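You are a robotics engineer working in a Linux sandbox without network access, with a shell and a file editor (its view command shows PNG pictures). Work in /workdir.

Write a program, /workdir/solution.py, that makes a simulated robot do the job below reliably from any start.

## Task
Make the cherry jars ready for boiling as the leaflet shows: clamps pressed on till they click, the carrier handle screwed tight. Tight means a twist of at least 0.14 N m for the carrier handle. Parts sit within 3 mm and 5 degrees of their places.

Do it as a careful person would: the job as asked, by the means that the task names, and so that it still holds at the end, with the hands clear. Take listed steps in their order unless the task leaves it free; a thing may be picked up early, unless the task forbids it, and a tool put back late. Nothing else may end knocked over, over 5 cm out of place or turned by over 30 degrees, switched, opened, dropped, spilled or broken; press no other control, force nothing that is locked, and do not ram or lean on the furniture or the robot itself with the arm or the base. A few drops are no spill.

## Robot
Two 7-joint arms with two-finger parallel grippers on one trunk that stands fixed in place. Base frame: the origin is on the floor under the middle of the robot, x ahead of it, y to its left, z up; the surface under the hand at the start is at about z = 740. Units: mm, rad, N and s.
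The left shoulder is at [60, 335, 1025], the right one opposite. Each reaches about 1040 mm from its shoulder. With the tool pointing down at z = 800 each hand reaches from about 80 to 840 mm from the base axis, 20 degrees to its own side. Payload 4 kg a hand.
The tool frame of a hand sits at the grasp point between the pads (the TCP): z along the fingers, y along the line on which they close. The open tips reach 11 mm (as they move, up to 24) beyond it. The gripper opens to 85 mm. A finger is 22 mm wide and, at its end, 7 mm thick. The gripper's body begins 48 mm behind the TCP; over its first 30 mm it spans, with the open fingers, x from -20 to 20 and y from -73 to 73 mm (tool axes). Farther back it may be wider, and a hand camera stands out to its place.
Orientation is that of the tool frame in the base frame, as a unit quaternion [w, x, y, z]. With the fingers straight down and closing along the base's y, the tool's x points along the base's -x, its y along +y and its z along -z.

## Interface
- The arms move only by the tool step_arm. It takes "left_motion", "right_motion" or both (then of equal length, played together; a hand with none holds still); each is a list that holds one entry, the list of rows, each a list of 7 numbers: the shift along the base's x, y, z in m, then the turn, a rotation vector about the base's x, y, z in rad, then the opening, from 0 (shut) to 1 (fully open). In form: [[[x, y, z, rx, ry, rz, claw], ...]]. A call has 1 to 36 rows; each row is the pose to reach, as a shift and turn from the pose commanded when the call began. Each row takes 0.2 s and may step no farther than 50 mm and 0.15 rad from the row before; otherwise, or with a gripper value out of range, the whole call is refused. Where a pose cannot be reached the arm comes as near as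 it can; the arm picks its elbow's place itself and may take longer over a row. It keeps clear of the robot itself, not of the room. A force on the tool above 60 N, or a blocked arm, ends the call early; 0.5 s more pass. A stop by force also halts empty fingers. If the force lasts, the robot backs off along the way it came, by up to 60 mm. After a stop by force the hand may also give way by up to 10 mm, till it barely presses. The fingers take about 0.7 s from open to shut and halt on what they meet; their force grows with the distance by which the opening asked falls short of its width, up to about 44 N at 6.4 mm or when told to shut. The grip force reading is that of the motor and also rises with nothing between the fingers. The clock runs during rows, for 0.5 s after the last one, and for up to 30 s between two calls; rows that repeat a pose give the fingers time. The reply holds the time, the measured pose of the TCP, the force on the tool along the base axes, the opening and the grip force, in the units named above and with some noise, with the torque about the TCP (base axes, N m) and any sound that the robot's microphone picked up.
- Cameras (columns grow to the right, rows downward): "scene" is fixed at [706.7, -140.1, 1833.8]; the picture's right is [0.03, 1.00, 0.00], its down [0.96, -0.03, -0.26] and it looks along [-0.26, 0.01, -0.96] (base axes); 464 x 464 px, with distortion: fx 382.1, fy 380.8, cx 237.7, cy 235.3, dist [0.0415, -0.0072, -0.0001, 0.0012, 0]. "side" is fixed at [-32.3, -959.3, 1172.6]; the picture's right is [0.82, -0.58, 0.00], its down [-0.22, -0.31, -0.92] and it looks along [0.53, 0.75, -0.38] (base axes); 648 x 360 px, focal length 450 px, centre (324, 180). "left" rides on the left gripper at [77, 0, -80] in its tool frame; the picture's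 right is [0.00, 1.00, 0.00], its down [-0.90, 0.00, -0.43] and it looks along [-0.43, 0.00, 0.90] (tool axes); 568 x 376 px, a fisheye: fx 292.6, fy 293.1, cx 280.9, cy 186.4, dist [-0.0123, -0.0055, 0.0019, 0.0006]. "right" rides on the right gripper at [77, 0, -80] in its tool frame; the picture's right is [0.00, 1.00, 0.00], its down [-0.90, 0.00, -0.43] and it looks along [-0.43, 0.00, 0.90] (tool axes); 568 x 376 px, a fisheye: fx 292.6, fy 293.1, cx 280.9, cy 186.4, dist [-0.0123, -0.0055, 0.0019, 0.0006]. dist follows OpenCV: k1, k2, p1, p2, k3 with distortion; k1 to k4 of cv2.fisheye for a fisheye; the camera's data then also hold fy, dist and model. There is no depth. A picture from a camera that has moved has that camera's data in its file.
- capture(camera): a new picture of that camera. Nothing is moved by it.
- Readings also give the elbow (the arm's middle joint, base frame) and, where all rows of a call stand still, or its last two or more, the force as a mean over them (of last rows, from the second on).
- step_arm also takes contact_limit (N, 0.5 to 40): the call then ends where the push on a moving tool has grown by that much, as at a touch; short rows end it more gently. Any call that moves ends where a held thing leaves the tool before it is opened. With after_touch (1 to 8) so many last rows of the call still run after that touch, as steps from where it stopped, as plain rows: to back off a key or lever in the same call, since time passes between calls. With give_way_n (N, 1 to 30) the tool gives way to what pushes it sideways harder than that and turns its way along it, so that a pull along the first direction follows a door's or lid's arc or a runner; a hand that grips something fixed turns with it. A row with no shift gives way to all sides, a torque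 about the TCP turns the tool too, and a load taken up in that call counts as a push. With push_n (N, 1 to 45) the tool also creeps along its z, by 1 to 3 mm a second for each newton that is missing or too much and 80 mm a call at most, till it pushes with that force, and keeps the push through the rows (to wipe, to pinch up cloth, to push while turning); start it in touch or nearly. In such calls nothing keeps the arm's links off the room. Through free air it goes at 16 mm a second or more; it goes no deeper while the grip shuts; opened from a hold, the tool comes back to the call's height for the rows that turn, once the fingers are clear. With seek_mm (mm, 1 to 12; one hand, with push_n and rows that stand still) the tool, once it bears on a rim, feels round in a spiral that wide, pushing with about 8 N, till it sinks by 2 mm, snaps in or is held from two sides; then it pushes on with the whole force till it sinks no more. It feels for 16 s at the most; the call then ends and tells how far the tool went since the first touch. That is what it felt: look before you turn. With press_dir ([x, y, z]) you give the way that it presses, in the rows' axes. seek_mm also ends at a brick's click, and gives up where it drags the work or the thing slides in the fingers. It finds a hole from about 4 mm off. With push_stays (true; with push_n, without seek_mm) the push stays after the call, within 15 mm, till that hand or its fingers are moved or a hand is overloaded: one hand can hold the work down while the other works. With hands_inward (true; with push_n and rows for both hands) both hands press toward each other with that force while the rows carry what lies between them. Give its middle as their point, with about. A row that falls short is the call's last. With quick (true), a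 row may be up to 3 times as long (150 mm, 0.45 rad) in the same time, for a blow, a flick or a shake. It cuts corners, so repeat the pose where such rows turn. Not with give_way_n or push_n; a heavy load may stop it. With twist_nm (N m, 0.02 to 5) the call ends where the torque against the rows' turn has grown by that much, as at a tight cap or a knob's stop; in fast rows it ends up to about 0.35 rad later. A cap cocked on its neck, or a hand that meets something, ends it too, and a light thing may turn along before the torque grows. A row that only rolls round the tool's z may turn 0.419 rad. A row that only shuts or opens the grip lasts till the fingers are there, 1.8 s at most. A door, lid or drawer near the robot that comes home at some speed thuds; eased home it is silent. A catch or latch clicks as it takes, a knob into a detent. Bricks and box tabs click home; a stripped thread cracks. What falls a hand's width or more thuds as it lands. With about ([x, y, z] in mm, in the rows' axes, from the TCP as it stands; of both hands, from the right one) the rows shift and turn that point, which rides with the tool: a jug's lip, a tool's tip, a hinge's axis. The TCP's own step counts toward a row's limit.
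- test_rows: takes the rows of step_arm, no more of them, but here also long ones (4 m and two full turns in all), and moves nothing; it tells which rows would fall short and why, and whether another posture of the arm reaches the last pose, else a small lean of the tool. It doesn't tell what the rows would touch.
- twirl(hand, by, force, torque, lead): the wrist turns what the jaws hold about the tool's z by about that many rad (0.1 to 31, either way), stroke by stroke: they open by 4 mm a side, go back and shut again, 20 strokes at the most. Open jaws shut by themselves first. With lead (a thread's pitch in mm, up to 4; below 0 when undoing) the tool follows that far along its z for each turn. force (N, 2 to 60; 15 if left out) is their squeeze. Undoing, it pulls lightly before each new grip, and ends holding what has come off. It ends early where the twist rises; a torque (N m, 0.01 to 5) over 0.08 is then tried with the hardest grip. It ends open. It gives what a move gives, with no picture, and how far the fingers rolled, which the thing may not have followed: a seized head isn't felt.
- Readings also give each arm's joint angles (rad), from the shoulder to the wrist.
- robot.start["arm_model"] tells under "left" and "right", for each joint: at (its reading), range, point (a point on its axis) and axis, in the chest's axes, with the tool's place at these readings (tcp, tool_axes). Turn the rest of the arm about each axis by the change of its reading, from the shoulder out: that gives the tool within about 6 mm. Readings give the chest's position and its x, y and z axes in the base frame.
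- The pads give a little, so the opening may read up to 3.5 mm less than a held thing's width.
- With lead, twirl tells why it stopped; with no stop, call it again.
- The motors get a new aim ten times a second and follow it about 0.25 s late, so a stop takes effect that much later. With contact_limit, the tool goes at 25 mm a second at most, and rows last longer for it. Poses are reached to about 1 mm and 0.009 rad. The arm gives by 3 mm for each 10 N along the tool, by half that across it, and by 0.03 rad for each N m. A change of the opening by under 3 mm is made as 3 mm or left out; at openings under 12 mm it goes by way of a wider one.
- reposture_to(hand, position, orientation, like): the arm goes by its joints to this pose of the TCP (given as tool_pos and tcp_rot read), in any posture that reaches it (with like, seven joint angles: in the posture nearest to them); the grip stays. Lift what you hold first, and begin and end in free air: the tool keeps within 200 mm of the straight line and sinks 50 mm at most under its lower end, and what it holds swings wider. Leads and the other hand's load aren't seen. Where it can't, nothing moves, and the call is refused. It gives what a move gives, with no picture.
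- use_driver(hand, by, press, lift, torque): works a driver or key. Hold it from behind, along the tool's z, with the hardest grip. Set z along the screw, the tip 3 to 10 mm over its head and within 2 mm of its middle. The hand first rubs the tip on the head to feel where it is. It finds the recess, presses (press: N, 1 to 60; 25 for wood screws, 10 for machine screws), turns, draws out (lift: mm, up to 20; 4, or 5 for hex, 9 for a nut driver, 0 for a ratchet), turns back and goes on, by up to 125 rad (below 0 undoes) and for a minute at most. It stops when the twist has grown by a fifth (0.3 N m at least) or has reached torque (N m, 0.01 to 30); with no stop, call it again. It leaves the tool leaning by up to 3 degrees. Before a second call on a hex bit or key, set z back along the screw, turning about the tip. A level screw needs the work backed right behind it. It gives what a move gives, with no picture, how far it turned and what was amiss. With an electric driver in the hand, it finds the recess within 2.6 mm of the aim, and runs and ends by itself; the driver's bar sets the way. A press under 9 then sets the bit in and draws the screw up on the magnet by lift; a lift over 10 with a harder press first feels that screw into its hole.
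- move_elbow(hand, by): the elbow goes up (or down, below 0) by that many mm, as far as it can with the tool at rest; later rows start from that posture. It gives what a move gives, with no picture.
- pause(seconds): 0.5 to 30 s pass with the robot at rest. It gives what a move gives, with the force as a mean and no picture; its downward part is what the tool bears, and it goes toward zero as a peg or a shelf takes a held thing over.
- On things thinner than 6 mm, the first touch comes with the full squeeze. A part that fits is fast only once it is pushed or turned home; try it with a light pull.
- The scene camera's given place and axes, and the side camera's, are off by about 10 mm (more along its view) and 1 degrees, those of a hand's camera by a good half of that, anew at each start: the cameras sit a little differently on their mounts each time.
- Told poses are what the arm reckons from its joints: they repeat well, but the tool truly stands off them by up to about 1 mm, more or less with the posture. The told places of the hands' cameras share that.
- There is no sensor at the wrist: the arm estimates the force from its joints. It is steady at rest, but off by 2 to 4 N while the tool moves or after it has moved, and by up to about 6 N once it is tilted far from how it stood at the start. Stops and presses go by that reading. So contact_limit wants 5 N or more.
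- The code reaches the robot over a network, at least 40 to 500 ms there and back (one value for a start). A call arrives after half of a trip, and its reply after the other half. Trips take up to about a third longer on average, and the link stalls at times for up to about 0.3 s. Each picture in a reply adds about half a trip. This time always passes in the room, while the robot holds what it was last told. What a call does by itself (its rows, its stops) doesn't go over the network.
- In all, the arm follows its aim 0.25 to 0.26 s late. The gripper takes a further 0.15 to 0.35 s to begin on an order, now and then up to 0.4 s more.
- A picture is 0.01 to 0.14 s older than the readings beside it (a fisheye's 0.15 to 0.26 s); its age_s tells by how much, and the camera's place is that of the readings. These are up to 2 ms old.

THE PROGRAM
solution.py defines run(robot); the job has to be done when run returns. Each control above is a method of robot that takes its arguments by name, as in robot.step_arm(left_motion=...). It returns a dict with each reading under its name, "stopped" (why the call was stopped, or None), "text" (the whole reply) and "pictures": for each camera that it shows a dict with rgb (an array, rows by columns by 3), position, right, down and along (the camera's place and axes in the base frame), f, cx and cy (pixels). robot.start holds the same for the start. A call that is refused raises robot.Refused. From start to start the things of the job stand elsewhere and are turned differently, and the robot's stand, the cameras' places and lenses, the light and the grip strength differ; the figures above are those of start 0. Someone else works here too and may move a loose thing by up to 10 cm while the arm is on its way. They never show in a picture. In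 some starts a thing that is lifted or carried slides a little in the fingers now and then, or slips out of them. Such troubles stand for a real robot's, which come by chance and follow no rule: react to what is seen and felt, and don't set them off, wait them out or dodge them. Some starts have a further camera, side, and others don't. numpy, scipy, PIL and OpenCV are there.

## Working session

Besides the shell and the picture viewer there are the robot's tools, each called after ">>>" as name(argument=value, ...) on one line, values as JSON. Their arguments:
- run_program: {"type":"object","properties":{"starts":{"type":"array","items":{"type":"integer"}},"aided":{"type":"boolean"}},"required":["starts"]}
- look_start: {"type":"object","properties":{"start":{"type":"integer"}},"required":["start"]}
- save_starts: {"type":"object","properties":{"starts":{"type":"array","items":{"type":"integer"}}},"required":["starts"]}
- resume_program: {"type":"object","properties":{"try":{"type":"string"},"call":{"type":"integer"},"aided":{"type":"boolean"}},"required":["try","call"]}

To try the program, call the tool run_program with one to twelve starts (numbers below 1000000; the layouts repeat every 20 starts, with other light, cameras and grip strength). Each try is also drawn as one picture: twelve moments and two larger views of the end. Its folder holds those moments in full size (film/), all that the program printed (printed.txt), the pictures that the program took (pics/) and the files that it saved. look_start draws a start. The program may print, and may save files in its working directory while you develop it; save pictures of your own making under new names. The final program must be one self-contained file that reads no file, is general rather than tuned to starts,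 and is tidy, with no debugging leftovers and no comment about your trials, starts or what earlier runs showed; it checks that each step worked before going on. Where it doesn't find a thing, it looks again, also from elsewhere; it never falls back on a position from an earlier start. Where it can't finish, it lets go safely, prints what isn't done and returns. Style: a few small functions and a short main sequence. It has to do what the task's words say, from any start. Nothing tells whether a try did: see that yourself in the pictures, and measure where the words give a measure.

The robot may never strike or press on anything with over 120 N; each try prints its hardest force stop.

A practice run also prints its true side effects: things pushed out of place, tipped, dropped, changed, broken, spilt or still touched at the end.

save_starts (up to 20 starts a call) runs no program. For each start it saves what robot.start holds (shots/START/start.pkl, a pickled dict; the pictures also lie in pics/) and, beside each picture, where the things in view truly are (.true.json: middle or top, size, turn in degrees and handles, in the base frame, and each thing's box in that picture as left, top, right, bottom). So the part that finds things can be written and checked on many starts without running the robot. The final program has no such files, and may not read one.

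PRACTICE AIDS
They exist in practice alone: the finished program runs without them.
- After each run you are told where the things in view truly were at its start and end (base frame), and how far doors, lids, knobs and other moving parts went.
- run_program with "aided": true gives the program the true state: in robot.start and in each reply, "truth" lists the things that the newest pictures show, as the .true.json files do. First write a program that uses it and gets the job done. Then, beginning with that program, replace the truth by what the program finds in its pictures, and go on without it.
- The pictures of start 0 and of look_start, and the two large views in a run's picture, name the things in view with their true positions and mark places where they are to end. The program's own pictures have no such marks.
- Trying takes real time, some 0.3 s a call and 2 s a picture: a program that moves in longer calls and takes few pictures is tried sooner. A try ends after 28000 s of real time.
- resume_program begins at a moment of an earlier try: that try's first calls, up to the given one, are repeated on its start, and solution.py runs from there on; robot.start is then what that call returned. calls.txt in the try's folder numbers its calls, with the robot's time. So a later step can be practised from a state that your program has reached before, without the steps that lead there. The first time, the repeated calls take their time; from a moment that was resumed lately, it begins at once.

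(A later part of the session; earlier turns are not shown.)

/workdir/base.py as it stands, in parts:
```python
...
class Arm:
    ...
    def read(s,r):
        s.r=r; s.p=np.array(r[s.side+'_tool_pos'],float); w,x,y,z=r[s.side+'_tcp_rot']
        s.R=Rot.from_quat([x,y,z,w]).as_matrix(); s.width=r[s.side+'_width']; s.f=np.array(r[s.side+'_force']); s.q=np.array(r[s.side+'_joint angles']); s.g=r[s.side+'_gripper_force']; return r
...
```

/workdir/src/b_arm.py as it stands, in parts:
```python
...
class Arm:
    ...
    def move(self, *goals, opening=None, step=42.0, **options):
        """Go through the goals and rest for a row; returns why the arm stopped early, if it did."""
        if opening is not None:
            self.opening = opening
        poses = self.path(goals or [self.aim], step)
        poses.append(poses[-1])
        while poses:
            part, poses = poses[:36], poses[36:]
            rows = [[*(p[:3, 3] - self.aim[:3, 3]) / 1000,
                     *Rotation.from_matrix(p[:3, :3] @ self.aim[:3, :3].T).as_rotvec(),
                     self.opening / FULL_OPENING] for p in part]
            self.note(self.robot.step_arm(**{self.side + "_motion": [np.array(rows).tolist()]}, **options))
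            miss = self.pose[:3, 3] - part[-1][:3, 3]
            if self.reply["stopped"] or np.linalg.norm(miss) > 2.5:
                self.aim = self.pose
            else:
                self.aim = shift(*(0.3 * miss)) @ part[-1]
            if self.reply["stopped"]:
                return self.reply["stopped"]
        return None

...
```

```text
rubber ring right [ 496. -611.  830.] aside -17 elbow [ 282.9 -496.9 1340. ] post [528.   0.  50. 221.] q [ 4. 50. 39.] 219 42.4
thermometer right [ 668. -540.  900.] aside -47 elbow [ 364.1 -486.9 1269. ] post [668.   0.  77. 279.] q [16. 79. 91.] 271 46.1
rubber ring right [ 482. -522.  830.] aside -21 elbow [ 274.1 -452.9 1365.1] post [476.   0.  44. 213.] q [ 5. 44. 29.] 209 49.9
carrier handle right [ 323. -517.  815.] aside -14 elbow [ 198.  -447.9 1403.9] post [336.   0.  27. 225.] q [ 4. 27. 42.] 222 52.8
cherry jar right [ 698. -314.  880.] aside -52 elbow [ 400.  -376.1 1267.9] post [659.   0.  74. 258.] q [18. 75. 70.] 250 56.8
spring clamp right [ 323. -267.  815.] aside -53 elbow [ 252.1 -293.9 1397. ] post [327. -20.  35. 214.] q [33. 39. 21.] 201 60.5
spring clamp right [331. -98. 815.] aside -69 elbow [ 258.  -254.2 1388. ] post [373.   0.  31. 219.] q [23. 32. 17.] 197 63.6
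glass lid right [550. -26. 815.] aside -76 elbow [ 371.8 -229.1 1288. ] post [587.   0.  56. 228.] q [23. 58. 33.] 213 67.0
cherry jar right [450.  -5. 880.] aside -61 elbow [ 291.8 -219.  1358.1] post [536.   0.  56. 220.] q [15. 57. 28.] 208 70.4
glass lid right [328.  -1. 816.] aside -62 elbow [ 258.  -188.2 1368.1] post [440.   0.  38. 209.] q [18. 39. 13.] 193 72.7
survey left [ 441.  189. 1030.] aside 17 elbow [ 155.   329.8 1435. ] post [499. -10.  69. 100.] q [-8. 69. 78.] 102 79.2
survey left [ 590.  160. 1030.] aside 24 elbow [ 293.1  307.  1375.2] post [626. -10.  80. 101.] q [-4. 80. 75.] 105 81.4
survey left [ 500.  -60. 1030.] aside 24 elbow [ 267.9  203.9 1368. ] post [637.  -8.  78. 127.] q [-2. 77. 50.] 130 83.9
cal left [ 380. -261.  912.] aside 58 elbow [ 228.1   66.8 1306.9] post [628.  18.  57.  57.] q [ 36.  61. 113.] 67 88.5
cal left [ 468. -183.  978.] aside -25 elbow [ 236.8   89.9 1321.9] post [664.  -5.  74. 328.] q [ -16.   75. -142.] 322 98.6
cal left [ 542. -152.  954.] aside 1 elbow [ 328.  136. 1285.] post [683. -20.  78. 283.] q [ -21.   78. -102.] 282 100.9
spring clamp left [591. 147. 815.] aside -30 elbow [ 343.1  203.  1309. ] post [572.  -0.  54. 279.] q [-10.  54. -91.] 271 104.3
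cherry jar left [348. 172. 880.] aside -18 elbow [ 159.9  258.  1426.9] post [369.  -0.  41. 289.] q [  -6.   41. -103.] 283 107.2
glass lid left [558. 242. 815.] aside -37 elbow [ 327.8  247.8 1339.1] post [516.  -0.  47. 270.] q [-12.  47. -80.] 260 110.1

start 8: the program crashed; ended at 116 s after 53 calls; force stops 0; side effects: none; picture: runs/014_start8/film.png
truly, at the start (base frame, mm): jar carrier middle [727.0, -284.0, 754.0], turned 8.0 degrees; cherry jar middle [523.0, -4.0, 781.0], turned 144.0 degrees; rubber ring middle [610.0, -491.0, 763.0], turned -96.0 degrees; glass lid middle [448.0, -299.0, 745.0], turned 106.0 degrees; cherry jar middle [653.0, 43.0, 781.0], turned -143.0 degrees; rubber ring middle [600.0, -580.0, 763.0], turned -96.0 degrees; glass lid middle [465.0, -137.0, 745.0], turned 139.0 degrees; cherry jar middle [556.0, -194.0, 781.0], turned -173.0 degrees; rubber ring middle [590.0, -670.0, 763.0], turned -96.0 degrees; glass lid middle [470.0, 268.0, 745.0], turned -74.0 degrees; thermometer middle [770.0, -614.0, 798.0], turned -77.0 degrees; spring clamp middle [456.0, -411.0, 747.0], turned -72.0 degrees; spring clamp middle [569.0, -114.0, 747.0], turned -2.0 degrees; spring clamp middle [731.0, 164.0, 747.0], turned 129.0 degrees; carrier handle middle [489.0, -559.0, 753.0], turned -178.0 degrees; ring board middle [605.0, -581.0, 751.0], turned -96.0 degrees
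truly, at the end (base frame, mm): jar carrier middle [727.0, -284.0, 754.0], turned 8.0 degrees; cherry jar middle [523.0, -4.0, 781.0], turned 144.0 degrees; rubber ring middle [610.0, -491.0, 763.0], turned -96.0 degrees; glass lid middle [448.0, -299.0, 745.0], turned 106.0 degrees; cherry jar middle [653.0, 43.0, 781.0], turned -143.0 degrees; rubber ring middle [600.0, -580.0, 763.0], turned -96.0 degrees; glass lid middle [465.0, -137.0, 745.0], turned 139.0 degrees; cherry jar middle [556.0, -194.0, 781.0], turned -173.0 degrees; rubber ring middle [590.0, -670.0, 763.0], turned -96.0 degrees; glass lid middle [470.0, 268.0, 745.0], turned -74.0 degrees; thermometer middle [770.0, -614.0, 798.0], turned -77.0 degrees; spring clamp middle [456.0, -411.0, 747.0], turned -72.0 degrees; spring clamp middle [569.0, -114.0, 747.0], turned -2.0 degrees; spring clamp middle [731.0, 164.0, 747.0], turned 129.0 degrees; carrier handle middle [489.0, -559.0, 753.0], turned -178.0 degrees; ring board middle [605.0, -581.0, 751.0], turned -96.0 degrees
8.7
spring clamp right [ 456. -411.  815.] aside -9 elbow [ 276.  -386.  1382.1] post [414.   0.  35. 181.] q [ 2. 35. -0.] 180 72.3
glass lid right [ 448. -299.  815.] aside -18 elbow [ 276.1 -333.1 1386.1] post [401.  -0.  33. 165.] q [  5.  33. -19.] 161 75.7
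cherry jar right [ 556. -194.  881.] aside -19 elbow [ 307.8 -283.9 1361.9] post [541.  -0.  57. 154.] q [  4.  57. -29.] 151 78.9
glass lid right [ 465. -137.  815.] aside -20 elbow [ 292.1 -243.  1365. ] post [461.  -0.  40. 144.] q [  5.  40. -40.] 140 81.8
spring clamp right [ 569. -114.  815.] aside 24 elbow [ 331.1 -191.  1315.1] post [564.   0.  53.  77.] q [ -9.  53. -96.] 84 86.6
cherry jar right [523.  -3. 880.] aside 25 elbow [ 280.9 -145.9 1332. ] post [593.   0.  63.  65.] q [  -8.   63. -109.] 71 89.6
survey left [ 440.  190. 1030.] aside 12 elbow [ 153.1  325.  1435.2] post [499. -10.  69. 100.] q [-9. 69. 79.] 101 98.9
survey left [ 590.  160. 1030.] aside 18 elbow [ 289.9  300.9 1375.9] post [626. -10.  80. 102.] q [-6. 80. 76.] 104 101.7
survey left [ 500.  -60. 1030.] aside 18 elbow [ 264.   200.  1369.1] post [637.  -8.  78. 127.] q [-4. 77. 51.] 129 104.9
cal left [ 589. -259.  889.] aside 14 elbow [ 278.9   31.  1224. ] post [694.  25.  59.  55.] q [ 30.  59. 123.] 57 110.0
Traceback (most recent call last):
  File "solution.py", line 232, in run
    if view(L,[C[0],C[1],750],dd,yaw,[0,10,20,30,-10,-20,-30,-45,-60],'cal'): break
       ~~~~^^^^^^^^^^^^^^^^^^^^^^^^^^^^^^^^^^^^^^^^^^^^^^^^^^^^^^^^^^^^^^^^^
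  File "solution.py", line 214, in view
    if np.isfinite(c.min()): a.travel(C[c.argmin()],height=940); pic(a,tag); return True
                             ~~~~~~~~^^^^^^^^^^^^^^^^^^^^^^^^^^
  File "solution.py", line 193, in travel
    stopped = self.move(*ends, goal, **options)
  File "solution.py", line 172, in move
    self.note(self.robot.step_arm(**{self.side + "_motion": [np.array(rows).tolist()]}, **options))
              ~~~~~~~~~~~~~~~~~~~^^^^^^^^^^^^^^^^^^^^^^^^^^^^^^^^^^^^^^^^^^^^^^^^^^^^^^^^^^^^^^^^^
Refused: row 1 steps farther than a row can; nothing moved

start 9: the program ran to its end; ended at 119 s after 62 calls; force stops 0; side effects: none; picture: runs/014_start9/film.png
truly, at the start (base frame, mm): jar carrier middle [564.0, -189.0, 754.0], turned 2.0 degrees; cherry jar middle [713.0, -12.0, 781.0], turned 51.0 degrees; rubber ring middle [497.0, -390.0, 763.0], turned -95.0 degrees; glass lid middle [753.0, 134.0, 745.0], turned 145.0 degrees; cherry jar middle [436.0, 285.0, 781.0], turned -52.0 degrees; rubber ring middle [490.0, -480.0, 763.0], turned -95.0 degrees; glass lid middle [563.0, 17.0, 745.0], turned 100.0 degrees; cherry jar middle [622.0, 228.0, 781.0], turned -98.0 degrees; rubber ring middle [482.0, -570.0, 763.0], turned -95.0 degrees; glass lid middle [624.0, 145.0, 745.0], turned -85.0 degrees; thermometer middle [656.0, -482.0, 798.0], turned -79.0 degrees; spring clamp middle [409.0, 124.0, 747.0], turned -126.0 degrees; spring clamp middle [388.0, -156.0, 747.0], turned -122.0 degrees; spring clamp middle [711.0, 326.0, 747.0], turned 147.0 degrees; carrier handle middle [859.0, -285.0, 753.0], turned 8.0 degrees; ring board middle [495.0, -481.0, 751.0], turned -95.0 degrees
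truly, at the end (base frame, mm): jar carrier middle [564.0, -189.0, 754.0], turned 2.0 degrees; cherry jar middle [713.0, -12.0, 781.0], turned 51.0 degrees; rubber ring middle [497.0, -390.0, 763.0], turned -95.0 degrees; glass lid middle [753.0, 134.0, 745.0], turned 145.0 degrees; cherry jar middle [436.0, 285.0, 781.0], turned -52.0 degrees; rubber ring middle [490.0, -480.0, 763.0], turned -95.0 degrees; glass lid middle [562.0, -35.0, 745.0], turned 100.0 degrees; cherry jar middle [622.0, 228.0, 781.0], turned -98.0 degrees; rubber ring middle [482.0, -570.0, 763.0], turned -95.0 degrees; glass lid middle [624.0, 145.0, 745.0], turned -85.0 degrees; thermometer middle [656.0, -482.0, 798.0], turned -79.0 degrees; spring clamp middle [409.0, 124.0, 747.0], turned -126.0 degrees; spring clamp middle [388.0, -156.0, 747.0], turned -122.0 degrees; spring clamp middle [711.0, 326.0, 747.0], turned 147.0 degrees; carrier handle middle [859.0, -285.0, 753.0], turned 8.0 degrees; leaflet middle [944.0, 118.0, 873.0], turned -92.0 degrees
0.9 1356.9] post [479.  -0.  44. 205.] q [17. 46. 11.] 191 40.9
thermometer right [ 656. -481.  900.] aside -8 elbow [ 363.2 -417.9 1303.2] post [642.   0.  73. 114.] q [  1.  73. -66.] 114 44.9
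rubber ring right [ 470. -478.  830.] aside -62 elbow [ 257.1 -468.9 1370.1] post [450.  -0.  41. 194.] q [17. 43. -1.] 179 48.7
rubber ring right [ 478. -388.  830.] aside -63 elbow [ 274.2 -424.8 1375. ] post [438.  -0.  40. 182.] q [ 18.  41. -14.] 166 51.5
carrier handle right [ 859. -286.  814.] aside -4 elbow [ 454.  -358.9 1170. ] post [703.  20.  59.  51.] q [ -20.   59. -129.] 51 57.6
spring clamp right [ 388. -156.  815.] aside -14 elbow [ 249.  -248.  1390.9] post [386.  -0.  32.  61.] q [   4.   32. -122.] 58 62.3
cherry jar right [713. -12. 880.] aside -6 elbow [ 401.  -207.1 1238. ] post [691.  12.  70.  52.] q [ -11.   69. -128.] 52 65.8
survey left [ 440.  190. 1030.] aside 32 elbow [ 159.   343.9 1434. ] post [499. -10.  69. 100.] q [-5. 69. 75.] 105 75.0
survey left [ 590.  160. 1030.] aside 45 elbow [ 299.   325.9 1371.1] post [626. -10.  80. 102.] q [ 2. 80. 71.] 109 77.2
survey left [ 500.  -60. 1030.] aside 46 elbow [ 282.9  219.9 1364.1] post [637.  -8.  78. 127.] q [ 5. 78. 46.] 134 79.7
cal left [ 480. -189.  929.] aside 62 elbow [ 301.9   96.9 1278.1] post [672.   9.  74.  57.] q [ 32.  77. 113.] 67 83.7
cal left [564. -70. 978.] aside -5 elbow [ 304.9  158.9 1321. ] post [666.  -9.  78. 304.] q [ -12.   78. -121.] 301 92.9
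cal left [ 509. -199. 1001.] aside -10 elbow [ 201.    46.  1300.9] post [679.  29.  77. 257.] q [ 23.  74. -75.] 255 96.7
glass lid left [563.  18. 814.] aside -22 elbow [ 326.1  141.  1289.9] post [603.   0.  58. 292.] q [  -8.   58. -106.] 286 100.7
spring clamp left [409. 124. 815.] aside -16 elbow [ 245.9  204.  1380.9] post [420.   0.  36. 291.] q [  -7.   36. -104.] 284 103.8
glass lid left [753. 134. 815.] aside -29 elbow [ 419.1  233.9 1221.9] post [672. -13.  61. 306.] q [ -27.   62. -119.] 299 107.8
glass lid left [624. 145. 815.] aside -42 elbow [ 358.1  190.1 1286.9] post [603.   0.  58. 299.] q [ -14.   59. -108.] 288 110.8
cherry jar left [622. 228. 880.] aside -38 elbow [ 339.   242.9 1327. ] post [595.   0.  64. 291.] q [ -12.   64. -102.] 282 112.9
cherry jar left [436. 285. 880.] aside -34 elbow [ 214.   279.9 1413.1] post [413.   0.  44. 288.] q [ -9.  45. -97.] 277 115.3
spring clamp left [711. 326. 815.] aside -37 elbow [ 420.1  293.  1239.1] post [659.   0.  68. 281.] q [-16.  69. -92.] 272 118.5

start 10: the program ran to its end; ended at 141 s after 65 calls; force stops 0; side effects: none; picture: runs/014_start10/film.png
truly, at the start (base frame, mm): jar carrier middle [625.0, -271.0, 754.0], turned -97.0 degrees; cherry jar middle [523.0, 217.0, 781.0], turned 137.0 degrees; rubber ring middle [518.0, -501.0, 763.0], turned -90.0 degrees; glass lid middle [565.0, 87.0, 745.0], turned 47.0 degrees; cherry jar middle [718.0, -66.0, 781.0], turned -12.0 degrees; rubber ring middle [518.0, -591.0, 763.0], turned -90.0 degrees; glass lid middle [636.0, 254.0, 745.0], turned -106.0 degrees; cherry jar middle [707.0, 101.0, 781.0], turned -28.0 degrees; rubber ring middle [517.0, -681.0, 763.0], turned -90.0 degrees; glass lid middle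 [584.0, -49.0, 745.0], turned -142.0 degrees; thermometer middle [661.0, -550.0, 798.0], turned -73.0 degrees; spring clamp middle [454.0, -172.0, 747.0], turned -64.0 degrees; spring clamp middle [423.0, 120.0, 747.0], turned 44.0 degrees; spring clamp middle [445.0, -64.0, 747.0], turned 130.0 degrees; carrier handle middle [854.0, -448.0, 753.0], turned 6.0 degrees; holder block middle [650.0, -512.0, 757.0], turned -73.0 degrees
truly, at the end (base frame, mm): jar carrier middle [625.0, -271.0, 754.0], turned -97.0 degrees; cherry jar middle [523.0, 217.0, 781.0], turned 137.0 degrees; rubber ring middle [518.0, -501.0, 763.0], turned -90.0 degrees; glass lid middle [565.0, 87.0, 745.0], turned 47.0 degrees; cherry jar middle [718.0, -66.0, 781.0], turned -12.0 degrees; rubber ring middle [518.0, -591.0, 763.0], turned -90.0 degrees; glass lid middle [636.0, 254.0, 745.0], turned -106.0 degrees; cherry jar middle [707.0, 101.0, 781.0], turned -28.0 degrees; rubber ring middle [517.0, -681.0, 763.0], turned -90.0 degrees; glass lid middle [584.0, -49.0, 745.0], turned -142.0 degrees; thermometer middle [661.0, -550.0, 798.0], turned -73.0 degrees; spring clamp middle [454.0, -172.0, 747.0], turned -64.0 degrees; spring clamp middle [423.0, 120.0, 747.0], turned 44.0 degrees; spring clamp middle [445.0, -64.0, 747.0], turned 130.0 degrees; carrier handle middle [854.0, -448.0, 753.0], turned 6.0 degrees; ring board middle [523.0, -591.0, 751.0], turned -90.0 degrees
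 -681.  830.] aside -18 elbow [ 282.8 -534.2 1318. ] post [569.   0.  55. 218.] q [ 4. 55. 36.] 216 46.5
rubber ring right [ 498. -591.  829.] aside -22 elbow [ 282.1 -490.  1344. ] post [520.   0.  49. 210.] q [ 5. 49. 27.] 207 49.9
thermometer right [ 662. -550.  900.] aside 25 elbow [ 382.9 -424.  1278.1] post [666.  -0.  77. 120.] q [-11.  78. -54.] 126 54.5
rubber ring right [ 498. -501.  830.] aside -23 elbow [ 283.1 -443.8 1363.1] post [482.   0.  44. 201.] q [ 6. 45. 16.] 196 59.2
carrier handle right [ 853. -448.  814.] aside -27 elbow [ 459.9 -369.1 1150.3] post [712. -21.  64. 304.] q [ 37.  65. 121.] 301 65.6
spring clamp right [ 454. -172.  815.] aside -86 elbow [ 312.9 -322.9 1361.1] post [438.   0.  38. 287.] q [25. 41. 85.] 265 71.0
cherry jar right [718. -66. 880.] aside -55 elbow [ 400.  -222.8 1249. ] post [673. -12.  66. 309.] q [ 34.  69. 120.] 300 76.2
spring clamp right [445. -64. 815.] aside -93 elbow [ 328.9 -260.  1341.1] post [481.   0.  42. 305.] q [ 27.  46. 102.] 282 80.0
glass lid right [585. -49. 815.] aside -10 elbow [ 353.9 -185.9 1289. ] post [606.   0.  59. 302.] q [  2.  58. 121.] 301 85.7
survey left [ 440.  190. 1030.] aside 40 elbow [ 162.1  351.  1432.9] post [500. -10.  70. 100.] q [-3. 69. 73.] 107 93.3
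survey left [ 590.  160. 1030.] aside 53 elbow [ 301.9  334.  1369. ] post [627. -10.  81. 102.] q [ 4. 80. 70.] 110 96.2
survey left [ 500.  -60. 1030.] aside 53 elbow [ 288.2  223.9 1361.9] post [638.  -8.  78. 127.] q [ 7. 78. 45.] 135 99.4
cal left [ 512. -251.  912.] aside 51 elbow [ 290.9   55.  1244.9] post [689.  16.  69.  53.] q [ 38.  72. 119.] 61 104.2
cal left [ 597. -116.  954.] aside 13 elbow [ 331.2  170.1 1305.1] post [662. -16.  66. 309.] q [ -12.   65. -130.] 310 115.0
cal left [ 574. -252. 1001.] aside 7 elbow [ 256.1   63.8 1285.2] post [693.  19.  64. 220.] q [ 20.  63. -40.] 220 120.6
glass lid left [565.  87. 815.] aside 76 elbow [ 372.9  265.7 1298. ] post [571.  -0.  54. 126.] q [22. 56. 38.] 142 124.8
cherry jar left [707. 102. 880.] aside 31 elbow [ 424.9  237.1 1212.1] post [708.  -0.  86. 120.] q [16. 86. 56.] 124 129.5
spring clamp left [423. 120. 815.] aside 57 elbow [ 292.2  265.  1370.1] post [434.  -0.  37. 130.] q [17. 38. 34.] 146 133.6
cherry jar left [523. 217. 880.] aside 56 elbow [ 296.1  333.  1373.1] post [506.  -0.  53. 114.] q [14. 54. 55.] 125 136.8
glass lid left [636. 254. 815.] aside 54 elbow [ 385.9  344.  1289.9] post [592.  -0.  57. 108.] q [16. 58. 62.] 118 139.9

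start 11: the program ran to its end; ended at 127 s after 64 calls; force stops 0; side effects: none; picture: runs/014_start11/film.png
truly, at the start (base frame, mm): jar carrier middle [414.0, -240.0, 754.0], turned 179.0 degrees; cherry jar middle [668.0, -65.0, 781.0], turned 79.0 degrees; rubber ring middle [386.0, -492.0, 763.0], turned -67.0 degrees; glass lid middle [418.0, -53.0, 745.0], turned -6.0 degrees; cherry jar middle [528.0, -12.0, 781.0], turned -92.0 degrees; rubber ring middle [421.0, -575.0, 763.0], turned -67.0 degrees; glass lid middle [426.0, 78.0, 745.0], turned 53.0 degrees; cherry jar middle [580.0, 122.0, 781.0], turned 14.0 degrees; rubber ring middle [457.0, -657.0, 763.0], turned -67.0 degrees; glass lid middle [314.0, 258.0, 745.0], turned 119.0 degrees; thermometer middle [646.0, -512.0, 798.0], turned -76.0 degrees; spring clamp middle [300.0, -64.0, 747.0], turned -153.0 degrees; spring clamp middle [325.0, 123.0, 747.0], turned -63.0 degrees; spring clamp middle [561.0, 211.0, 747.0], turned 97.0 degrees; carrier handle middle [651.0, -261.0, 754.0], turned 134.0 degrees; holder block middle [636.0, -474.0, 757.0], turned -76.0 degrees
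truly, at the end (base frame, mm): jar carrier middle [414.0, -240.0, 754.0], turned 179.0 degrees; cherry jar middle [668.0, -65.0, 781.0], turned 79.0 degrees; rubber ring middle [386.0, -492.0, 763.0], turned -67.0 degrees; glass lid middle [418.0, -53.0, 745.0], turned -6.0 degrees; cherry jar middle [528.0, -12.0, 781.0], turned -92.0 degrees; rubber ring middle [421.0, -575.0, 763.0], turned -67.0 degrees; glass lid middle [426.0, 78.0, 745.0], turned 53.0 degrees; cherry jar middle [580.0, 122.0, 781.0], turned 14.0 degrees; rubber ring middle [457.0, -657.0, 763.0], turned -67.0 degrees; glass lid middle [314.0, 258.0, 745.0], turned 119.0 degrees; thermometer middle [646.0, -512.0, 798.0], turned -76.0 degrees; spring clamp middle [300.0, -64.0, 747.0], turned -153.0 degrees; spring clamp middle [325.0, 123.0, 747.0], turned -63.0 degrees; spring clamp middle [561.0, 211.0, 747.0], turned 97.0 degrees; carrier handle middle [651.0, -261.0, 754.0], turned 134.0 degrees; ring board middle [426.0, -572.0, 751.0], turned -67.0 degrees
 439. -665.  830.] aside 12 elbow [ 269.2 -501.9 1347. ] post [516.   0.  49. 244.] q [-5. 49. 69.] 249 47.8
rubber ring right [ 403. -582.  830.] aside 12 elbow [ 246.9 -455.  1380. ] post [439.   0.  40. 239.] q [-5. 40. 64.] 244 51.1
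thermometer right [ 647. -512.  900.] aside -24 elbow [ 354.  -449.1 1300.9] post [641.   0.  73. 277.] q [ 6. 73. 94.] 274 55.0
rubber ring right [ 367. -500.  830.] aside 4 elbow [ 219.  -416.1 1404.9] post [366.  -0.  32. 231.] q [-3. 32. 55.] 235 59.0
carrier handle right [ 651. -261.  815.] aside -33 elbow [ 390.1 -327.  1286. ] post [604.   0.  58. 253.] q [ 9. 59. 67.] 247 63.5
cherry jar right [668. -65. 880.] aside -25 elbow [ 397.  -213.  1248.1] post [686.   0.  79. 236.] q [ 9. 79. 53.] 233 66.8
spring clamp right [300. -64. 815.] aside -36 elbow [ 221.9 -207.  1394. ] post [375.   0.  31. 212.] q [11. 31. 21.] 201 71.0
glass lid right [418. -53. 815.] aside -34 elbow [ 280.1 -205.9 1362. ] post [466.   0.  41. 222.] q [ 9. 41. 34.] 214 74.2
cherry jar right [528. -12. 880.] aside -34 elbow [ 318.2 -199.2 1330. ] post [592.   0.  63. 226.] q [ 8. 63. 40.] 220 77.1
survey left [ 440.  190. 1030.] aside 17 elbow [ 155.1  329.9 1435.1] post [500. -10.  70. 100.] q [-7. 69. 78.] 102 84.3
survey left [ 590.  160. 1029.] aside 21 elbow [ 292.  303. 1375.] post [626. -10.  80. 102.] q [-5. 80. 76.] 104 87.0
survey left [ 500.  -60. 1030.] aside 26 elbow [ 270.   205.  1366.9] post [638.  -8.  78. 126.] q [-2. 77. 50.] 130 90.1
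cal left [ 365. -258.  941.] aside 37 elbow [ 255.    36.8 1255. ] post [704.   0.  89.  83.] q [16. 89. 92.] 88 94.2
cal left [ 414. -162.  995.] aside -53 elbow [ 191.    60.1 1320.1] post [671.  -0.  86. 324.] q [ -20.   88. -133.] 313 103.8
cal left [ 464. -180.  995.] aside -25 elbow [ 251.7   50.1 1273. ] post [713.   0.  97. 282.] q [-16.  96. -96.] 276 106.9
glass lid left [426.  78. 815.] aside -51 elbow [ 235.   149.8 1363. ] post [459.   0.  40. 265.] q [-17.  41. -69.] 249 110.7
cherry jar left [581. 122. 880.] aside -75 elbow [ 299.  156. 1324.] post [587.   0.  63. 282.] q [-22.  65. -86.] 266 113.8
spring clamp left [325. 123. 815.] aside -43 elbow [ 183.1  181.1 1399. ] post [354.   0.  29. 299.] q [ -17.   30. -101.] 281 118.8
spring clamp left [561. 211. 814.] aside -62 elbow [ 323.2  205.1 1328.9] post [526.   0.  48. 274.] q [-20.  50. -77.] 257 122.7
glass lid left [314. 258. 815.] aside -27 elbow [ 238.   302.9 1405. ] post [308. -25.  32. 219.] q [-33.  34. -29.] 209 126.6
```

```bash
cd /workdir; python - <<'E'
s=open('src/b_arm.py').read()
s=s.replace("""        while poses:
            part, poses = poses[:36], poses[36:]
""","""        for first in range(0, len(poses) - 1, 35):
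            part = poses[first:first + 36]
""")
open('src/b_arm.py','w').write(s)
s=open('datarun.py').read()
import re
s=re.sub(r"\n        print\(tag.*","",s)
open('datarun.py','w').write(s)
E
cat src/a_geo.py src/b_arm.py datarun.py > solution.py; ls runs/014_start0 | head; du -sh runs; df -h /workdir | tail -1
```

```text
calls.txt
film
film.png
log.pkl
pics
printed.txt
solution.py
446M	runs
/dev/vda        252G  1.9G   80G   3% /
```

>>> run_program(starts=[8,12,13,14,15,16,17,18,19], aided=true)

```text
start 8: the program crashed; ended at 115 s after 53 calls; force stops 0; side effects: none; picture: runs/015_start8/film.png
truly, at the start (base frame, mm): jar carrier middle [727.0, -284.0, 754.0], turned 8.0 degrees; cherry jar middle [523.0, -4.0, 781.0], turned 144.0 degrees; rubber ring middle [610.0, -491.0, 763.0], turned -96.0 degrees; glass lid middle [448.0, -299.0, 745.0], turned 106.0 degrees; cherry jar middle [653.0, 43.0, 781.0], turned -143.0 degrees; rubber ring middle [600.0, -580.0, 763.0], turned -96.0 degrees; glass lid middle [465.0, -137.0, 745.0], turned 139.0 degrees; cherry jar middle [556.0, -194.0, 781.0], turned -173.0 degrees; rubber ring middle [590.0, -670.0, 763.0], turned -96.0 degrees; glass lid middle [470.0, 268.0, 745.0], turned -74.0 degrees; thermometer middle [770.0, -614.0, 798.0], turned -77.0 degrees; spring clamp middle [456.0, -411.0, 747.0], turned -72.0 degrees; spring clamp middle [569.0, -114.0, 747.0], turned -2.0 degrees; spring clamp middle [731.0, 164.0, 747.0], turned 129.0 degrees; carrier handle middle [489.0, -559.0, 753.0], turned -178.0 degrees; ring board middle [605.0, -581.0, 751.0], turned -96.0 degrees
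truly, at the end (base frame, mm): jar carrier middle [727.0, -284.0, 754.0], turned 8.0 degrees; cherry jar middle [523.0, -4.0, 781.0], turned 144.0 degrees; rubber ring middle [610.0, -491.0, 763.0], turned -96.0 degrees; glass lid middle [448.0, -299.0, 745.0], turned 106.0 degrees; cherry jar middle [653.0, 43.0, 781.0], turned -143.0 degrees; rubber ring middle [600.0, -580.0, 763.0], turned -96.0 degrees; glass lid middle [465.0, -137.0, 745.0], turned 139.0 degrees; cherry jar middle [556.0, -194.0, 781.0], turned -173.0 degrees; rubber ring middle [590.0, -670.0, 763.0], turned -96.0 degrees; glass lid middle [470.0, 268.0, 745.0], turned -74.0 degrees; thermometer middle [770.0, -614.0, 798.0], turned -77.0 degrees; spring clamp middle [456.0, -411.0, 747.0], turned -72.0 degrees; spring clamp middle [569.0, -114.0, 747.0], turned -2.0 degrees; spring clamp middle [731.0, 164.0, 747.0], turned 129.0 degrees; carrier handle middle [489.0, -559.0, 753.0], turned -178.0 degrees; ring board middle [605.0, -581.0, 751.0], turned -96.0 degrees
Traceback (most recent call last):
  File "solution.py", line 231, in run
    if view(L,[C[0],C[1],750],dd,yaw,[0,10,20,30,-10,-20,-30,-45,-60],'cal'): break
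       ~~~~^^^^^^^^^^^^^^^^^^^^^^^^^^^^^^^^^^^^^^^^^^^^^^^^^^^^^^^^^^^^^^^^^
  File "solution.py", line 213, in view
    if np.isfinite(c.min()): a.travel(C[c.argmin()],height=940); pic(a,tag); return True
                             ~~~~~~~~^^^^^^^^^^^^^^^^^^^^^^^^^^
  File "solution.py", line 193, in travel
    stopped = self.move(*ends, goal, **options)
  File "solution.py", line 172, in move
    self.note(self.robot.step_arm(**{self.side + "_motion": [np.array(rows).tolist()]}, **options))
              ~~~~~~~~~~~~~~~~~~~^^^^^^^^^^^^^^^^^^^^^^^^^^^^^^^^^^^^^^^^^^^^^^^^^^^^^^^^^^^^^^^^^
Refused: row 1 steps farther than a row can; nothing moved

start 12: the program crashed; ended at 97 s after 51 calls; force stops 0; side effects: none; picture: runs/015_start12/film.png
truly, at the start (base frame, mm): jar carrier middle [678.0, -347.0, 754.0], turned 92.0 degrees; cherry jar middle [601.0, -177.0, 781.0], turned -127.0 degrees; rubber ring middle [398.0, -492.0, 763.0], turned -93.0 degrees; glass lid middle [349.0, -86.0, 745.0], turned 54.0 degrees; cherry jar middle [387.0, 134.0, 781.0], turned -155.0 degrees; rubber ring middle [394.0, -582.0, 763.0], turned -93.0 degrees; glass lid middle [333.0, 13.0, 745.0], turned -74.0 degrees; cherry jar middle [386.0, 248.0, 781.0], turned -165.0 degrees; rubber ring middle [389.0, -671.0, 763.0], turned -93.0 degrees; glass lid middle [485.0, 179.0, 745.0], turned 150.0 degrees; thermometer middle [601.0, -618.0, 798.0], turned -98.0 degrees; spring clamp middle [337.0, -200.0, 747.0], turned 53.0 degrees; spring clamp middle [548.0, -64.0, 747.0], turned -74.0 degrees; spring clamp middle [505.0, 98.0, 747.0], turned -173.0 degrees; carrier handle middle [473.0, -198.0, 753.0], turned 72.0 degrees; holder block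 middle [606.0, -578.0, 757.0], turned -98.0 degrees
truly, at the end (base frame, mm): jar carrier middle [678.0, -347.0, 754.0], turned 92.0 degrees; cherry jar middle [601.0, -177.0, 781.0], turned -127.0 degrees; rubber ring middle [398.0, -492.0, 763.0], turned -93.0 degrees; glass lid middle [349.0, -86.0, 745.0], turned 54.0 degrees; cherry jar middle [387.0, 134.0, 781.0], turned -155.0 degrees; rubber ring middle [394.0, -582.0, 763.0], turned -93.0 degrees; glass lid middle [333.0, 13.0, 745.0], turned -74.0 degrees; cherry jar middle [386.0, 248.0, 781.0], turned -165.0 degrees; rubber ring middle [389.0, -671.0, 763.0], turned -93.0 degrees; glass lid middle [485.0, 179.0, 745.0], turned 150.0 degrees; thermometer middle [601.0, -618.0, 798.0], turned -98.0 degrees; spring clamp middle [337.0, -200.0, 747.0], turned 53.0 degrees; spring clamp middle [548.0, -64.0, 747.0], turned -74.0 degrees; spring clamp middle [505.0, 98.0, 747.0], turned -173.0 degrees; carrier handle middle [473.0, -198.0, 753.0], turned 72.0 degrees; ring board middle [399.0, -582.0, 751.0], turned -93.0 degrees
Traceback (most recent call last):
  File "solution.py", line 231, in run
    if view(L,[C[0],C[1],750],dd,yaw,[0,10,20,30,-10,-20,-30,-45,-60],'cal'): break
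       ~~~~^^^^^^^^^^^^^^^^^^^^^^^^^^^^^^^^^^^^^^^^^^^^^^^^^^^^^^^^^^^^^^^^^
  File "solution.py", line 213, in view
    if np.isfinite(c.min()): a.travel(C[c.argmin()],height=940); pic(a,tag); return True
                             ~~~~~~~~^^^^^^^^^^^^^^^^^^^^^^^^^^
  File "solution.py", line 193, in travel
    stopped = self.move(*ends, goal, **options)
  File "solution.py", line 172, in move
    self.note(self.robot.step_arm(**{self.side + "_motion": [np.array(rows).tolist()]}, **options))
              ~~~~~~~~~~~~~~~~~~~^^^^^^^^^^^^^^^^^^^^^^^^^^^^^^^^^^^^^^^^^^^^^^^^^^^^^^^^^^^^^^^^^
Refused: row 1 steps farther than a row can; nothing moved

start 13: the program ran to its end; ended at 107 s after 61 calls; force stops 0; side effects: none; picture: runs/015_start13/film.png
truly, at the start (base frame, mm): jar carrier middle [482.0, -248.0, 754.0], turned 92.0 degrees; cherry jar middle [460.0, 238.0, 781.0], turned -121.0 degrees; rubber ring middle [302.0, -331.0, 763.0], turned -97.0 degrees; glass lid middle [353.0, -39.0, 745.0], turned 146.0 degrees; cherry jar middle [582.0, 92.0, 781.0], turned -45.0 degrees; rubber ring middle [290.0, -420.0, 763.0], turned -97.0 degrees; glass lid middle [296.0, 134.0, 745.0], turned -123.0 degrees; cherry jar middle [580.0, -25.0, 781.0], turned 101.0 degrees; rubber ring middle [278.0, -509.0, 763.0], turned -97.0 degrees; glass lid middle [477.0, 32.0, 745.0], turned 31.0 degrees; thermometer middle [490.0, -534.0, 798.0], turned -91.0 degrees; spring clamp middle [225.0, -74.0, 747.0], turned -126.0 degrees; spring clamp middle [369.0, 281.0, 747.0], turned 98.0 degrees; spring clamp middle [386.0, 113.0, 747.0], turned -114.0 degrees; carrier handle middle [683.0, -360.0, 754.0], turned 178.0 degrees; leaflet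 middle [782.0, -6.0, 873.0], turned -91.0 degrees
truly, at the end (base frame, mm): jar carrier middle [482.0, -248.0, 754.0], turned 92.0 degrees; cherry jar middle [460.0, 238.0, 781.0], turned -121.0 degrees; rubber ring middle [302.0, -331.0, 763.0], turned -97.0 degrees; glass lid middle [353.0, -39.0, 745.0], turned 146.0 degrees; cherry jar middle [582.0, 92.0, 781.0], turned -45.0 degrees; rubber ring middle [290.0, -420.0, 763.0], turned -97.0 degrees; glass lid middle [296.0, 134.0, 745.0], turned -123.0 degrees; cherry jar middle [580.0, -25.0, 781.0], turned 101.0 degrees; rubber ring middle [278.0, -509.0, 763.0], turned -97.0 degrees; glass lid middle [477.0, 32.0, 745.0], turned 31.0 degrees; thermometer middle [490.0, -534.0, 798.0], turned -91.0 degrees; spring clamp middle [225.0, -74.0, 747.0], turned -126.0 degrees; spring clamp middle [369.0, 281.0, 747.0], turned 98.0 degrees; spring clamp middle [386.0, 113.0, 747.0], turned -114.0 degrees; carrier handle middle [683.0, -360.0, 754.0], turned 178.0 degrees; ring board middle [295.0, -421.0, 751.0], turned -97.0 degrees

start 14: the program ran to its end; ended at 105 s after 64 calls; force stops 0; side effects: none; picture: runs/015_start14/film.png
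truly, at the start (base frame, mm): jar carrier middle [540.0, -170.0, 754.0], turned -90.0 degrees; cherry jar middle [570.0, -14.0, 781.0], turned -170.0 degrees; rubber ring middle [440.0, -422.0, 763.0], turned -79.0 degrees; glass lid middle [575.0, 336.0, 745.0], turned 83.0 degrees; cherry jar middle [585.0, 92.0, 781.0], turned 174.0 degrees; rubber ring middle [456.0, -510.0, 763.0], turned -79.0 degrees; glass lid middle [694.0, 214.0, 745.0], turned -80.0 degrees; cherry jar middle [445.0, 47.0, 781.0], turned -126.0 degrees; rubber ring middle [473.0, -599.0, 763.0], turned -79.0 degrees; glass lid middle [364.0, 166.0, 745.0], turned 164.0 degrees; thermometer middle [754.0, -356.0, 798.0], turned -95.0 degrees; spring clamp middle [328.0, -49.0, 747.0], turned -61.0 degrees; spring clamp middle [500.0, 164.0, 747.0], turned -60.0 degrees; spring clamp middle [427.0, -37.0, 747.0], turned 2.0 degrees; carrier handle middle [577.0, -342.0, 754.0], turned -116.0 degrees; holder block middle [757.0, -316.0, 757.0], turned -95.0 degrees
truly, at the end (base frame, mm): jar carrier middle [540.0, -170.0, 754.0], turned -90.0 degrees; cherry jar middle [570.0, -14.0, 781.0], turned -170.0 degrees; rubber ring middle [440.0, -422.0, 763.0], turned -79.0 degrees; glass lid middle [575.0, 336.0, 745.0], turned 83.0 degrees; cherry jar middle [585.0, 92.0, 781.0], turned 174.0 degrees; rubber ring middle [456.0, -510.0, 763.0], turned -79.0 degrees; glass lid middle [694.0, 214.0, 745.0], turned -80.0 degrees; cherry jar middle [445.0, 47.0, 781.0], turned -126.0 degrees; rubber ring middle [473.0, -599.0, 763.0], turned -79.0 degrees; glass lid middle [364.0, 166.0, 745.0], turned 164.0 degrees; thermometer middle [754.0, -356.0, 798.0], turned -95.0 degrees; spring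 clamp middle [328.0, -49.0, 747.0], turned -61.0 degrees; spring clamp middle [500.0, 164.0, 747.0], turned -60.0 degrees; spring clamp middle [427.0, -37.0, 747.0], turned 2.0 degrees; carrier handle middle [577.0, -342.0, 754.0], turned -116.0 degrees; ring board middle [461.0, -509.0, 751.0], turned -79.0 degrees

start 15: the program ran to its end; ended at 121 s after 63 calls; force stops 0; side effects: none; picture: runs/015_start15/film.png
truly, at the start (base frame, mm): jar carrier middle [526.0, -287.0, 754.0], turned 81.0 degrees; cherry jar middle [418.0, 95.0, 781.0], turned -144.0 degrees; rubber ring middle [337.0, -495.0, 763.0], turned -75.0 degrees; glass lid middle [623.0, 116.0, 745.0], turned -5.0 degrees; cherry jar middle [548.0, -100.0, 781.0], turned -47.0 degrees; rubber ring middle [361.0, -582.0, 763.0], turned -75.0 degrees; glass lid middle [626.0, 1.0, 745.0], turned -17.0 degrees; cherry jar middle [472.0, 227.0, 781.0], turned 145.0 degrees; rubber ring middle [385.0, -668.0, 763.0], turned -75.0 degrees; glass lid middle [340.0, -115.0, 745.0], turned -168.0 degrees; thermometer middle [609.0, -611.0, 798.0], turned -86.0 degrees; spring clamp middle [363.0, -205.0, 747.0], turned 99.0 degrees; spring clamp middle [446.0, -116.0, 747.0], turned 165.0 degrees; spring clamp middle [371.0, 223.0, 747.0], turned -32.0 degrees; carrier handle middle [297.0, -336.0, 754.0], turned -135.0 degrees; holder block middle [606.0, -571.0, 757.0], turned -86.0 degrees
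truly, at the end (base frame, mm): jar carrier middle [526.0, -287.0, 754.0], turned 81.0 degrees; cherry jar middle [418.0, 95.0, 781.0], turned -144.0 degrees; rubber ring middle [337.0, -495.0, 763.0], turned -75.0 degrees; glass lid middle [623.0, 116.0, 745.0], turned -5.0 degrees; cherry jar middle [548.0, -100.0, 781.0], turned -47.0 degrees; rubber ring middle [361.0, -582.0, 763.0], turned -75.0 degrees; glass lid middle [626.0, 1.0, 745.0], turned -17.0 degrees; cherry jar middle [472.0, 227.0, 781.0], turned 145.0 degrees; rubber ring middle [385.0, -668.0, 763.0], turned -75.0 degrees; glass lid middle [340.0, -115.0, 745.0], turned -168.0 degrees; thermometer middle [609.0, -611.0, 798.0], turned -86.0 degrees; spring clamp middle [363.0, -205.0, 747.0], turned 99.0 degrees; spring clamp middle [446.0, -116.0, 747.0], turned 165.0 degrees; spring clamp middle [371.0, 223.0, 747.0], turned -32.0 degrees; carrier handle middle [297.0, -336.0, 754.0], turned -135.0 degrees; ring board middle [366.0, -580.0, 751.0], turned -75.0 degrees

start 16: the program ran to its end; ended at 134 s after 63 calls; force stops 0; side effects: none; picture: runs/015_start16/film.png
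truly, at the start (base frame, mm): jar carrier middle [565.0, -214.0, 754.0], turned -83.0 degrees; cherry jar middle [377.0, -131.0, 781.0], turned 156.0 degrees; rubber ring middle [517.0, -418.0, 763.0], turned -81.0 degrees; glass lid middle [469.0, -18.0, 745.0], turned -8.0 degrees; cherry jar middle [618.0, 64.0, 781.0], turned -165.0 degrees; rubber ring middle [531.0, -507.0, 763.0], turned -81.0 degrees; glass lid middle [504.0, 98.0, 745.0], turned -78.0 degrees; cherry jar middle [659.0, 232.0, 781.0], turned -94.0 degrees; rubber ring middle [545.0, -595.0, 763.0], turned -81.0 degrees; glass lid middle [421.0, 323.0, 745.0], turned -60.0 degrees; thermometer middle [726.0, -474.0, 798.0], turned -90.0 degrees; spring clamp middle [348.0, 22.0, 747.0], turned -92.0 degrees; spring clamp middle [529.0, 200.0, 747.0], turned -31.0 degrees; spring clamp middle [418.0, 204.0, 747.0], turned 45.0 degrees; carrier handle middle [388.0, -385.0, 753.0], turned -73.0 degrees; ring board middle [537.0, -506.0, 751.0], turned -81.0 degrees
truly, at the end (base frame, mm): jar carrier middle [565.0, -214.0, 754.0], turned -83.0 degrees; cherry jar middle [377.0, -131.0, 781.0], turned 156.0 degrees; rubber ring middle [517.0, -418.0, 763.0], turned -81.0 degrees; glass lid middle [469.0, -18.0, 745.0], turned -8.0 degrees; cherry jar middle [618.0, 64.0, 781.0], turned -165.0 degrees; rubber ring middle [531.0, -507.0, 763.0], turned -81.0 degrees; glass lid middle [504.0, 98.0, 745.0], turned -78.0 degrees; cherry jar middle [659.0, 232.0, 781.0], turned -94.0 degrees; rubber ring middle [545.0, -595.0, 763.0], turned -81.0 degrees; glass lid middle [421.0, 323.0, 745.0], turned -60.0 degrees; thermometer middle [726.0, -474.0, 798.0], turned -90.0 degrees; spring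 clamp middle [348.0, 22.0, 747.0], turned -92.0 degrees; spring clamp middle [529.0, 200.0, 747.0], turned -31.0 degrees; spring clamp middle [418.0, 204.0, 747.0], turned 45.0 degrees; carrier handle middle [388.0, -385.0, 753.0], turned -73.0 degrees; ring board middle [537.0, -506.0, 751.0], turned -81.0 degrees

start 17: the program ran to its end; ended at 114 s after 61 calls; force stops 0; side effects: none; picture: runs/015_start17/film.png
truly, at the start (base frame, mm): jar carrier middle [461.0, -256.0, 754.0], turned -101.0 degrees; cherry jar middle [641.0, -276.0, 781.0], turned -104.0 degrees; rubber ring middle [382.0, -495.0, 763.0], turned -83.0 degrees; glass lid middle [289.0, -191.0, 745.0], turned -86.0 degrees; cherry jar middle [660.0, -169.0, 781.0], turned -95.0 degrees; rubber ring middle [393.0, -585.0, 763.0], turned -83.0 degrees; glass lid middle [328.0, 233.0, 745.0], turned 134.0 degrees; cherry jar middle [503.0, 244.0, 781.0], turned -53.0 degrees; rubber ring middle [404.0, -674.0, 763.0], turned -83.0 degrees; glass lid middle [627.0, 128.0, 745.0], turned -159.0 degrees; thermometer middle [544.0, -520.0, 798.0], turned -101.0 degrees; spring clamp middle [596.0, -28.0, 747.0], turned -56.0 degrees; spring clamp middle [379.0, 24.0, 747.0], turned -121.0 degrees; spring clamp middle [425.0, 119.0, 747.0], turned -145.0 degrees; carrier handle middle [753.0, -339.0, 753.0], turned -133.0 degrees; leaflet middle [794.0, 101.0, 873.0], turned -91.0 degrees
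truly, at the end (base frame, mm): jar carrier middle [461.0, -256.0, 754.0], turned -101.0 degrees; cherry jar middle [641.0, -276.0, 781.0], turned -104.0 degrees; rubber ring middle [382.0, -495.0, 763.0], turned -83.0 degrees; glass lid middle [289.0, -191.0, 745.0], turned -86.0 degrees; cherry jar middle [660.0, -169.0, 781.0], turned -95.0 degrees; rubber ring middle [393.0, -585.0, 763.0], turned -83.0 degrees; glass lid middle [328.0, 233.0, 745.0], turned 134.0 degrees; cherry jar middle [503.0, 244.0, 781.0], turned -53.0 degrees; rubber ring middle [404.0, -674.0, 763.0], turned -83.0 degrees; glass lid middle [627.0, 128.0, 745.0], turned -159.0 degrees; thermometer middle [544.0, -520.0, 798.0], turned -101.0 degrees; spring clamp middle [596.0, -28.0, 747.0], turned -56.0 degrees; spring clamp middle [379.0, 24.0, 747.0], turned -121.0 degrees; spring clamp middle [425.0, 119.0, 747.0], turned -145.0 degrees; carrier handle middle [753.0, -339.0, 753.0], turned -133.0 degrees; ring board middle [399.0, -584.0, 751.0], turned -83.0 degrees

start 18: the program ran to its end; ended at 146 s after 63 calls; force stops 0; side effects: none; picture: runs/015_start18/film.png
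truly, at the start (base frame, mm): jar carrier middle [632.0, -213.0, 754.0], turned -163.0 degrees; cherry jar middle [706.0, -25.0, 781.0], turned -121.0 degrees; rubber ring middle [501.0, -458.0, 763.0], turned -104.0 degrees; glass lid middle [467.0, 4.0, 745.0], turned -90.0 degrees; cherry jar middle [612.0, -14.0, 781.0], turned -83.0 degrees; rubber ring middle [479.0, -545.0, 763.0], turned -104.0 degrees; glass lid middle [495.0, 211.0, 745.0], turned 84.0 degrees; cherry jar middle [712.0, 217.0, 781.0], turned 135.0 degrees; rubber ring middle [457.0, -632.0, 763.0], turned -104.0 degrees; glass lid middle [498.0, 102.0, 745.0], turned -117.0 degrees; thermometer middle [654.0, -540.0, 798.0], turned -97.0 degrees; spring clamp middle [421.0, -78.0, 747.0], turned 26.0 degrees; spring clamp middle [388.0, 78.0, 747.0], turned 115.0 degrees; spring clamp middle [621.0, 78.0, 747.0], turned 163.0 degrees; carrier handle middle [775.0, -430.0, 754.0], turned 0.0 degrees; holder block middle [659.0, -500.0, 757.0], turned -97.0 degrees
truly, at the end (base frame, mm): jar carrier middle [632.0, -213.0, 754.0], turned -163.0 degrees; cherry jar middle [706.0, -25.0, 781.0], turned -121.0 degrees; rubber ring middle [501.0, -458.0, 763.0], turned -104.0 degrees; glass lid middle [467.0, 4.0, 745.0], turned -90.0 degrees; cherry jar middle [612.0, -14.0, 781.0], turned -83.0 degrees; rubber ring middle [479.0, -545.0, 763.0], turned -104.0 degrees; glass lid middle [495.0, 211.0, 745.0], turned 84.0 degrees; cherry jar middle [712.0, 217.0, 781.0], turned 135.0 degrees; rubber ring middle [457.0, -632.0, 763.0], turned -104.0 degrees; glass lid middle [498.0, 102.0, 745.0], turned -117.0 degrees; thermometer middle [654.0, -540.0, 798.0], turned -97.0 degrees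; spring clamp middle [421.0, -78.0, 747.0], turned 26.0 degrees; spring clamp middle [388.0, 78.0, 747.0], turned 115.0 degrees; spring clamp middle [621.0, 78.0, 747.0], turned 163.0 degrees; carrier handle middle [775.0, -430.0, 754.0], turned 0.0 degrees; leaflet middle [924.0, 37.0, 873.0], turned -79.0 degrees

start 19: the program ran to its end; ended at 116 s after 62 calls; force stops 0; side effects: none; picture: runs/015_start19/film.png
truly, at the start (base frame, mm): jar carrier middle [509.0, -176.0, 754.0], turned -96.0 degrees; cherry jar middle [481.0, -10.0, 781.0], turned 85.0 degrees; rubber ring middle [483.0, -379.0, 763.0], turned -108.0 degrees; glass lid middle [644.0, 25.0, 745.0], turned -157.0 degrees; cherry jar middle [515.0, 130.0, 781.0], turned 54.0 degrees; rubber ring middle [455.0, -465.0, 763.0], turned -108.0 degrees; glass lid middle [322.0, -169.0, 745.0], turned 73.0 degrees; cherry jar middle [678.0, 136.0, 781.0], turned -137.0 degrees; rubber ring middle [428.0, -550.0, 763.0], turned -108.0 degrees; glass lid middle [394.0, 124.0, 745.0], turned -23.0 degrees; thermometer middle [627.0, -441.0, 798.0], turned -89.0 degrees; spring clamp middle [326.0, -51.0, 747.0], turned -74.0 degrees; spring clamp middle [276.0, 47.0, 747.0], turned 51.0 degrees; spring clamp middle [393.0, 218.0, 747.0], turned 5.0 degrees; carrier handle middle [311.0, -311.0, 754.0], turned 174.0 degrees; holder block middle [626.0, -401.0, 757.0], turned -89.0 degrees
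truly, at the end (base frame, mm): jar carrier middle [509.0, -176.0, 754.0], turned -96.0 degrees; cherry jar middle [481.0, -10.0, 781.0], turned 85.0 degrees; rubber ring middle [483.0, -379.0, 763.0], turned -108.0 degrees; glass lid middle [644.0, 25.0, 745.0], turned -157.0 degrees; cherry jar middle [515.0, 130.0, 781.0], turned 54.0 degrees; rubber ring middle [455.0, -465.0, 763.0], turned -108.0 degrees; glass lid middle [322.0, -169.0, 745.0], turned 73.0 degrees; cherry jar middle [678.0, 136.0, 781.0], turned -137.0 degrees; rubber ring middle [428.0, -550.0, 763.0], turned -108.0 degrees; glass lid middle [394.0, 124.0, 745.0], turned -23.0 degrees; thermometer middle [627.0, -441.0, 798.0], turned -89.0 degrees; spring clamp middle [326.0, -51.0, 747.0], turned -74.0 degrees; spring clamp middle [276.0, 47.0, 747.0], turned 51.0 degrees; spring clamp middle [393.0, 218.0, 747.0], turned 5.0 degrees; carrier handle middle [311.0, -311.0, 754.0], turned 174.0 degrees; ring board middle [461.0, -466.0, 751.0], turned -108.0 degrees
```

```bash
cd /workdir; tail -5 runs/015_start12/calls.txt | cut -c1-600; tail -4 runs/015_start8/calls.txt | cut -c1-600; ls runs/015_start12/pics | head -50 | tr '\n' ' '
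```

```text
46 86.6 s step_arm
47 86.7 s capture
48 91.5 s step_arm
49 91.7 s capture
50 96.7 s step_arm
49 104.8 s capture
50 109.6 s step_arm
51 109.9 s capture
52 114.9 s step_arm
000_left.json 000_left.png 000_right.json 000_right.png 000_scene.json 000_scene.png 000_side.json 000_side.png 007_right.json 007_right.png 009_right.json 009_right.png 012_right.json 012_right.png 014_right.json 014_right.png 017_right.json 017_right.png 019_right.json 019_right.png 022_right.json 022_right.png 024_right.json 024_right.png 029_right.json 029_right.png 031_right.json 031_right.png 034_right.json 034_right.png 036_right.json 036_right.png 039_right.json 039_right.png 041_right.json 041_right.png 045_right.json 045_right.png 048_right.json 048_right.png 051_right.json 051_right.png 055_left.json 055_left.png 057_left.json 057_left.png 060_left.json 060_left.png 062_left.json 062_left.png 
```

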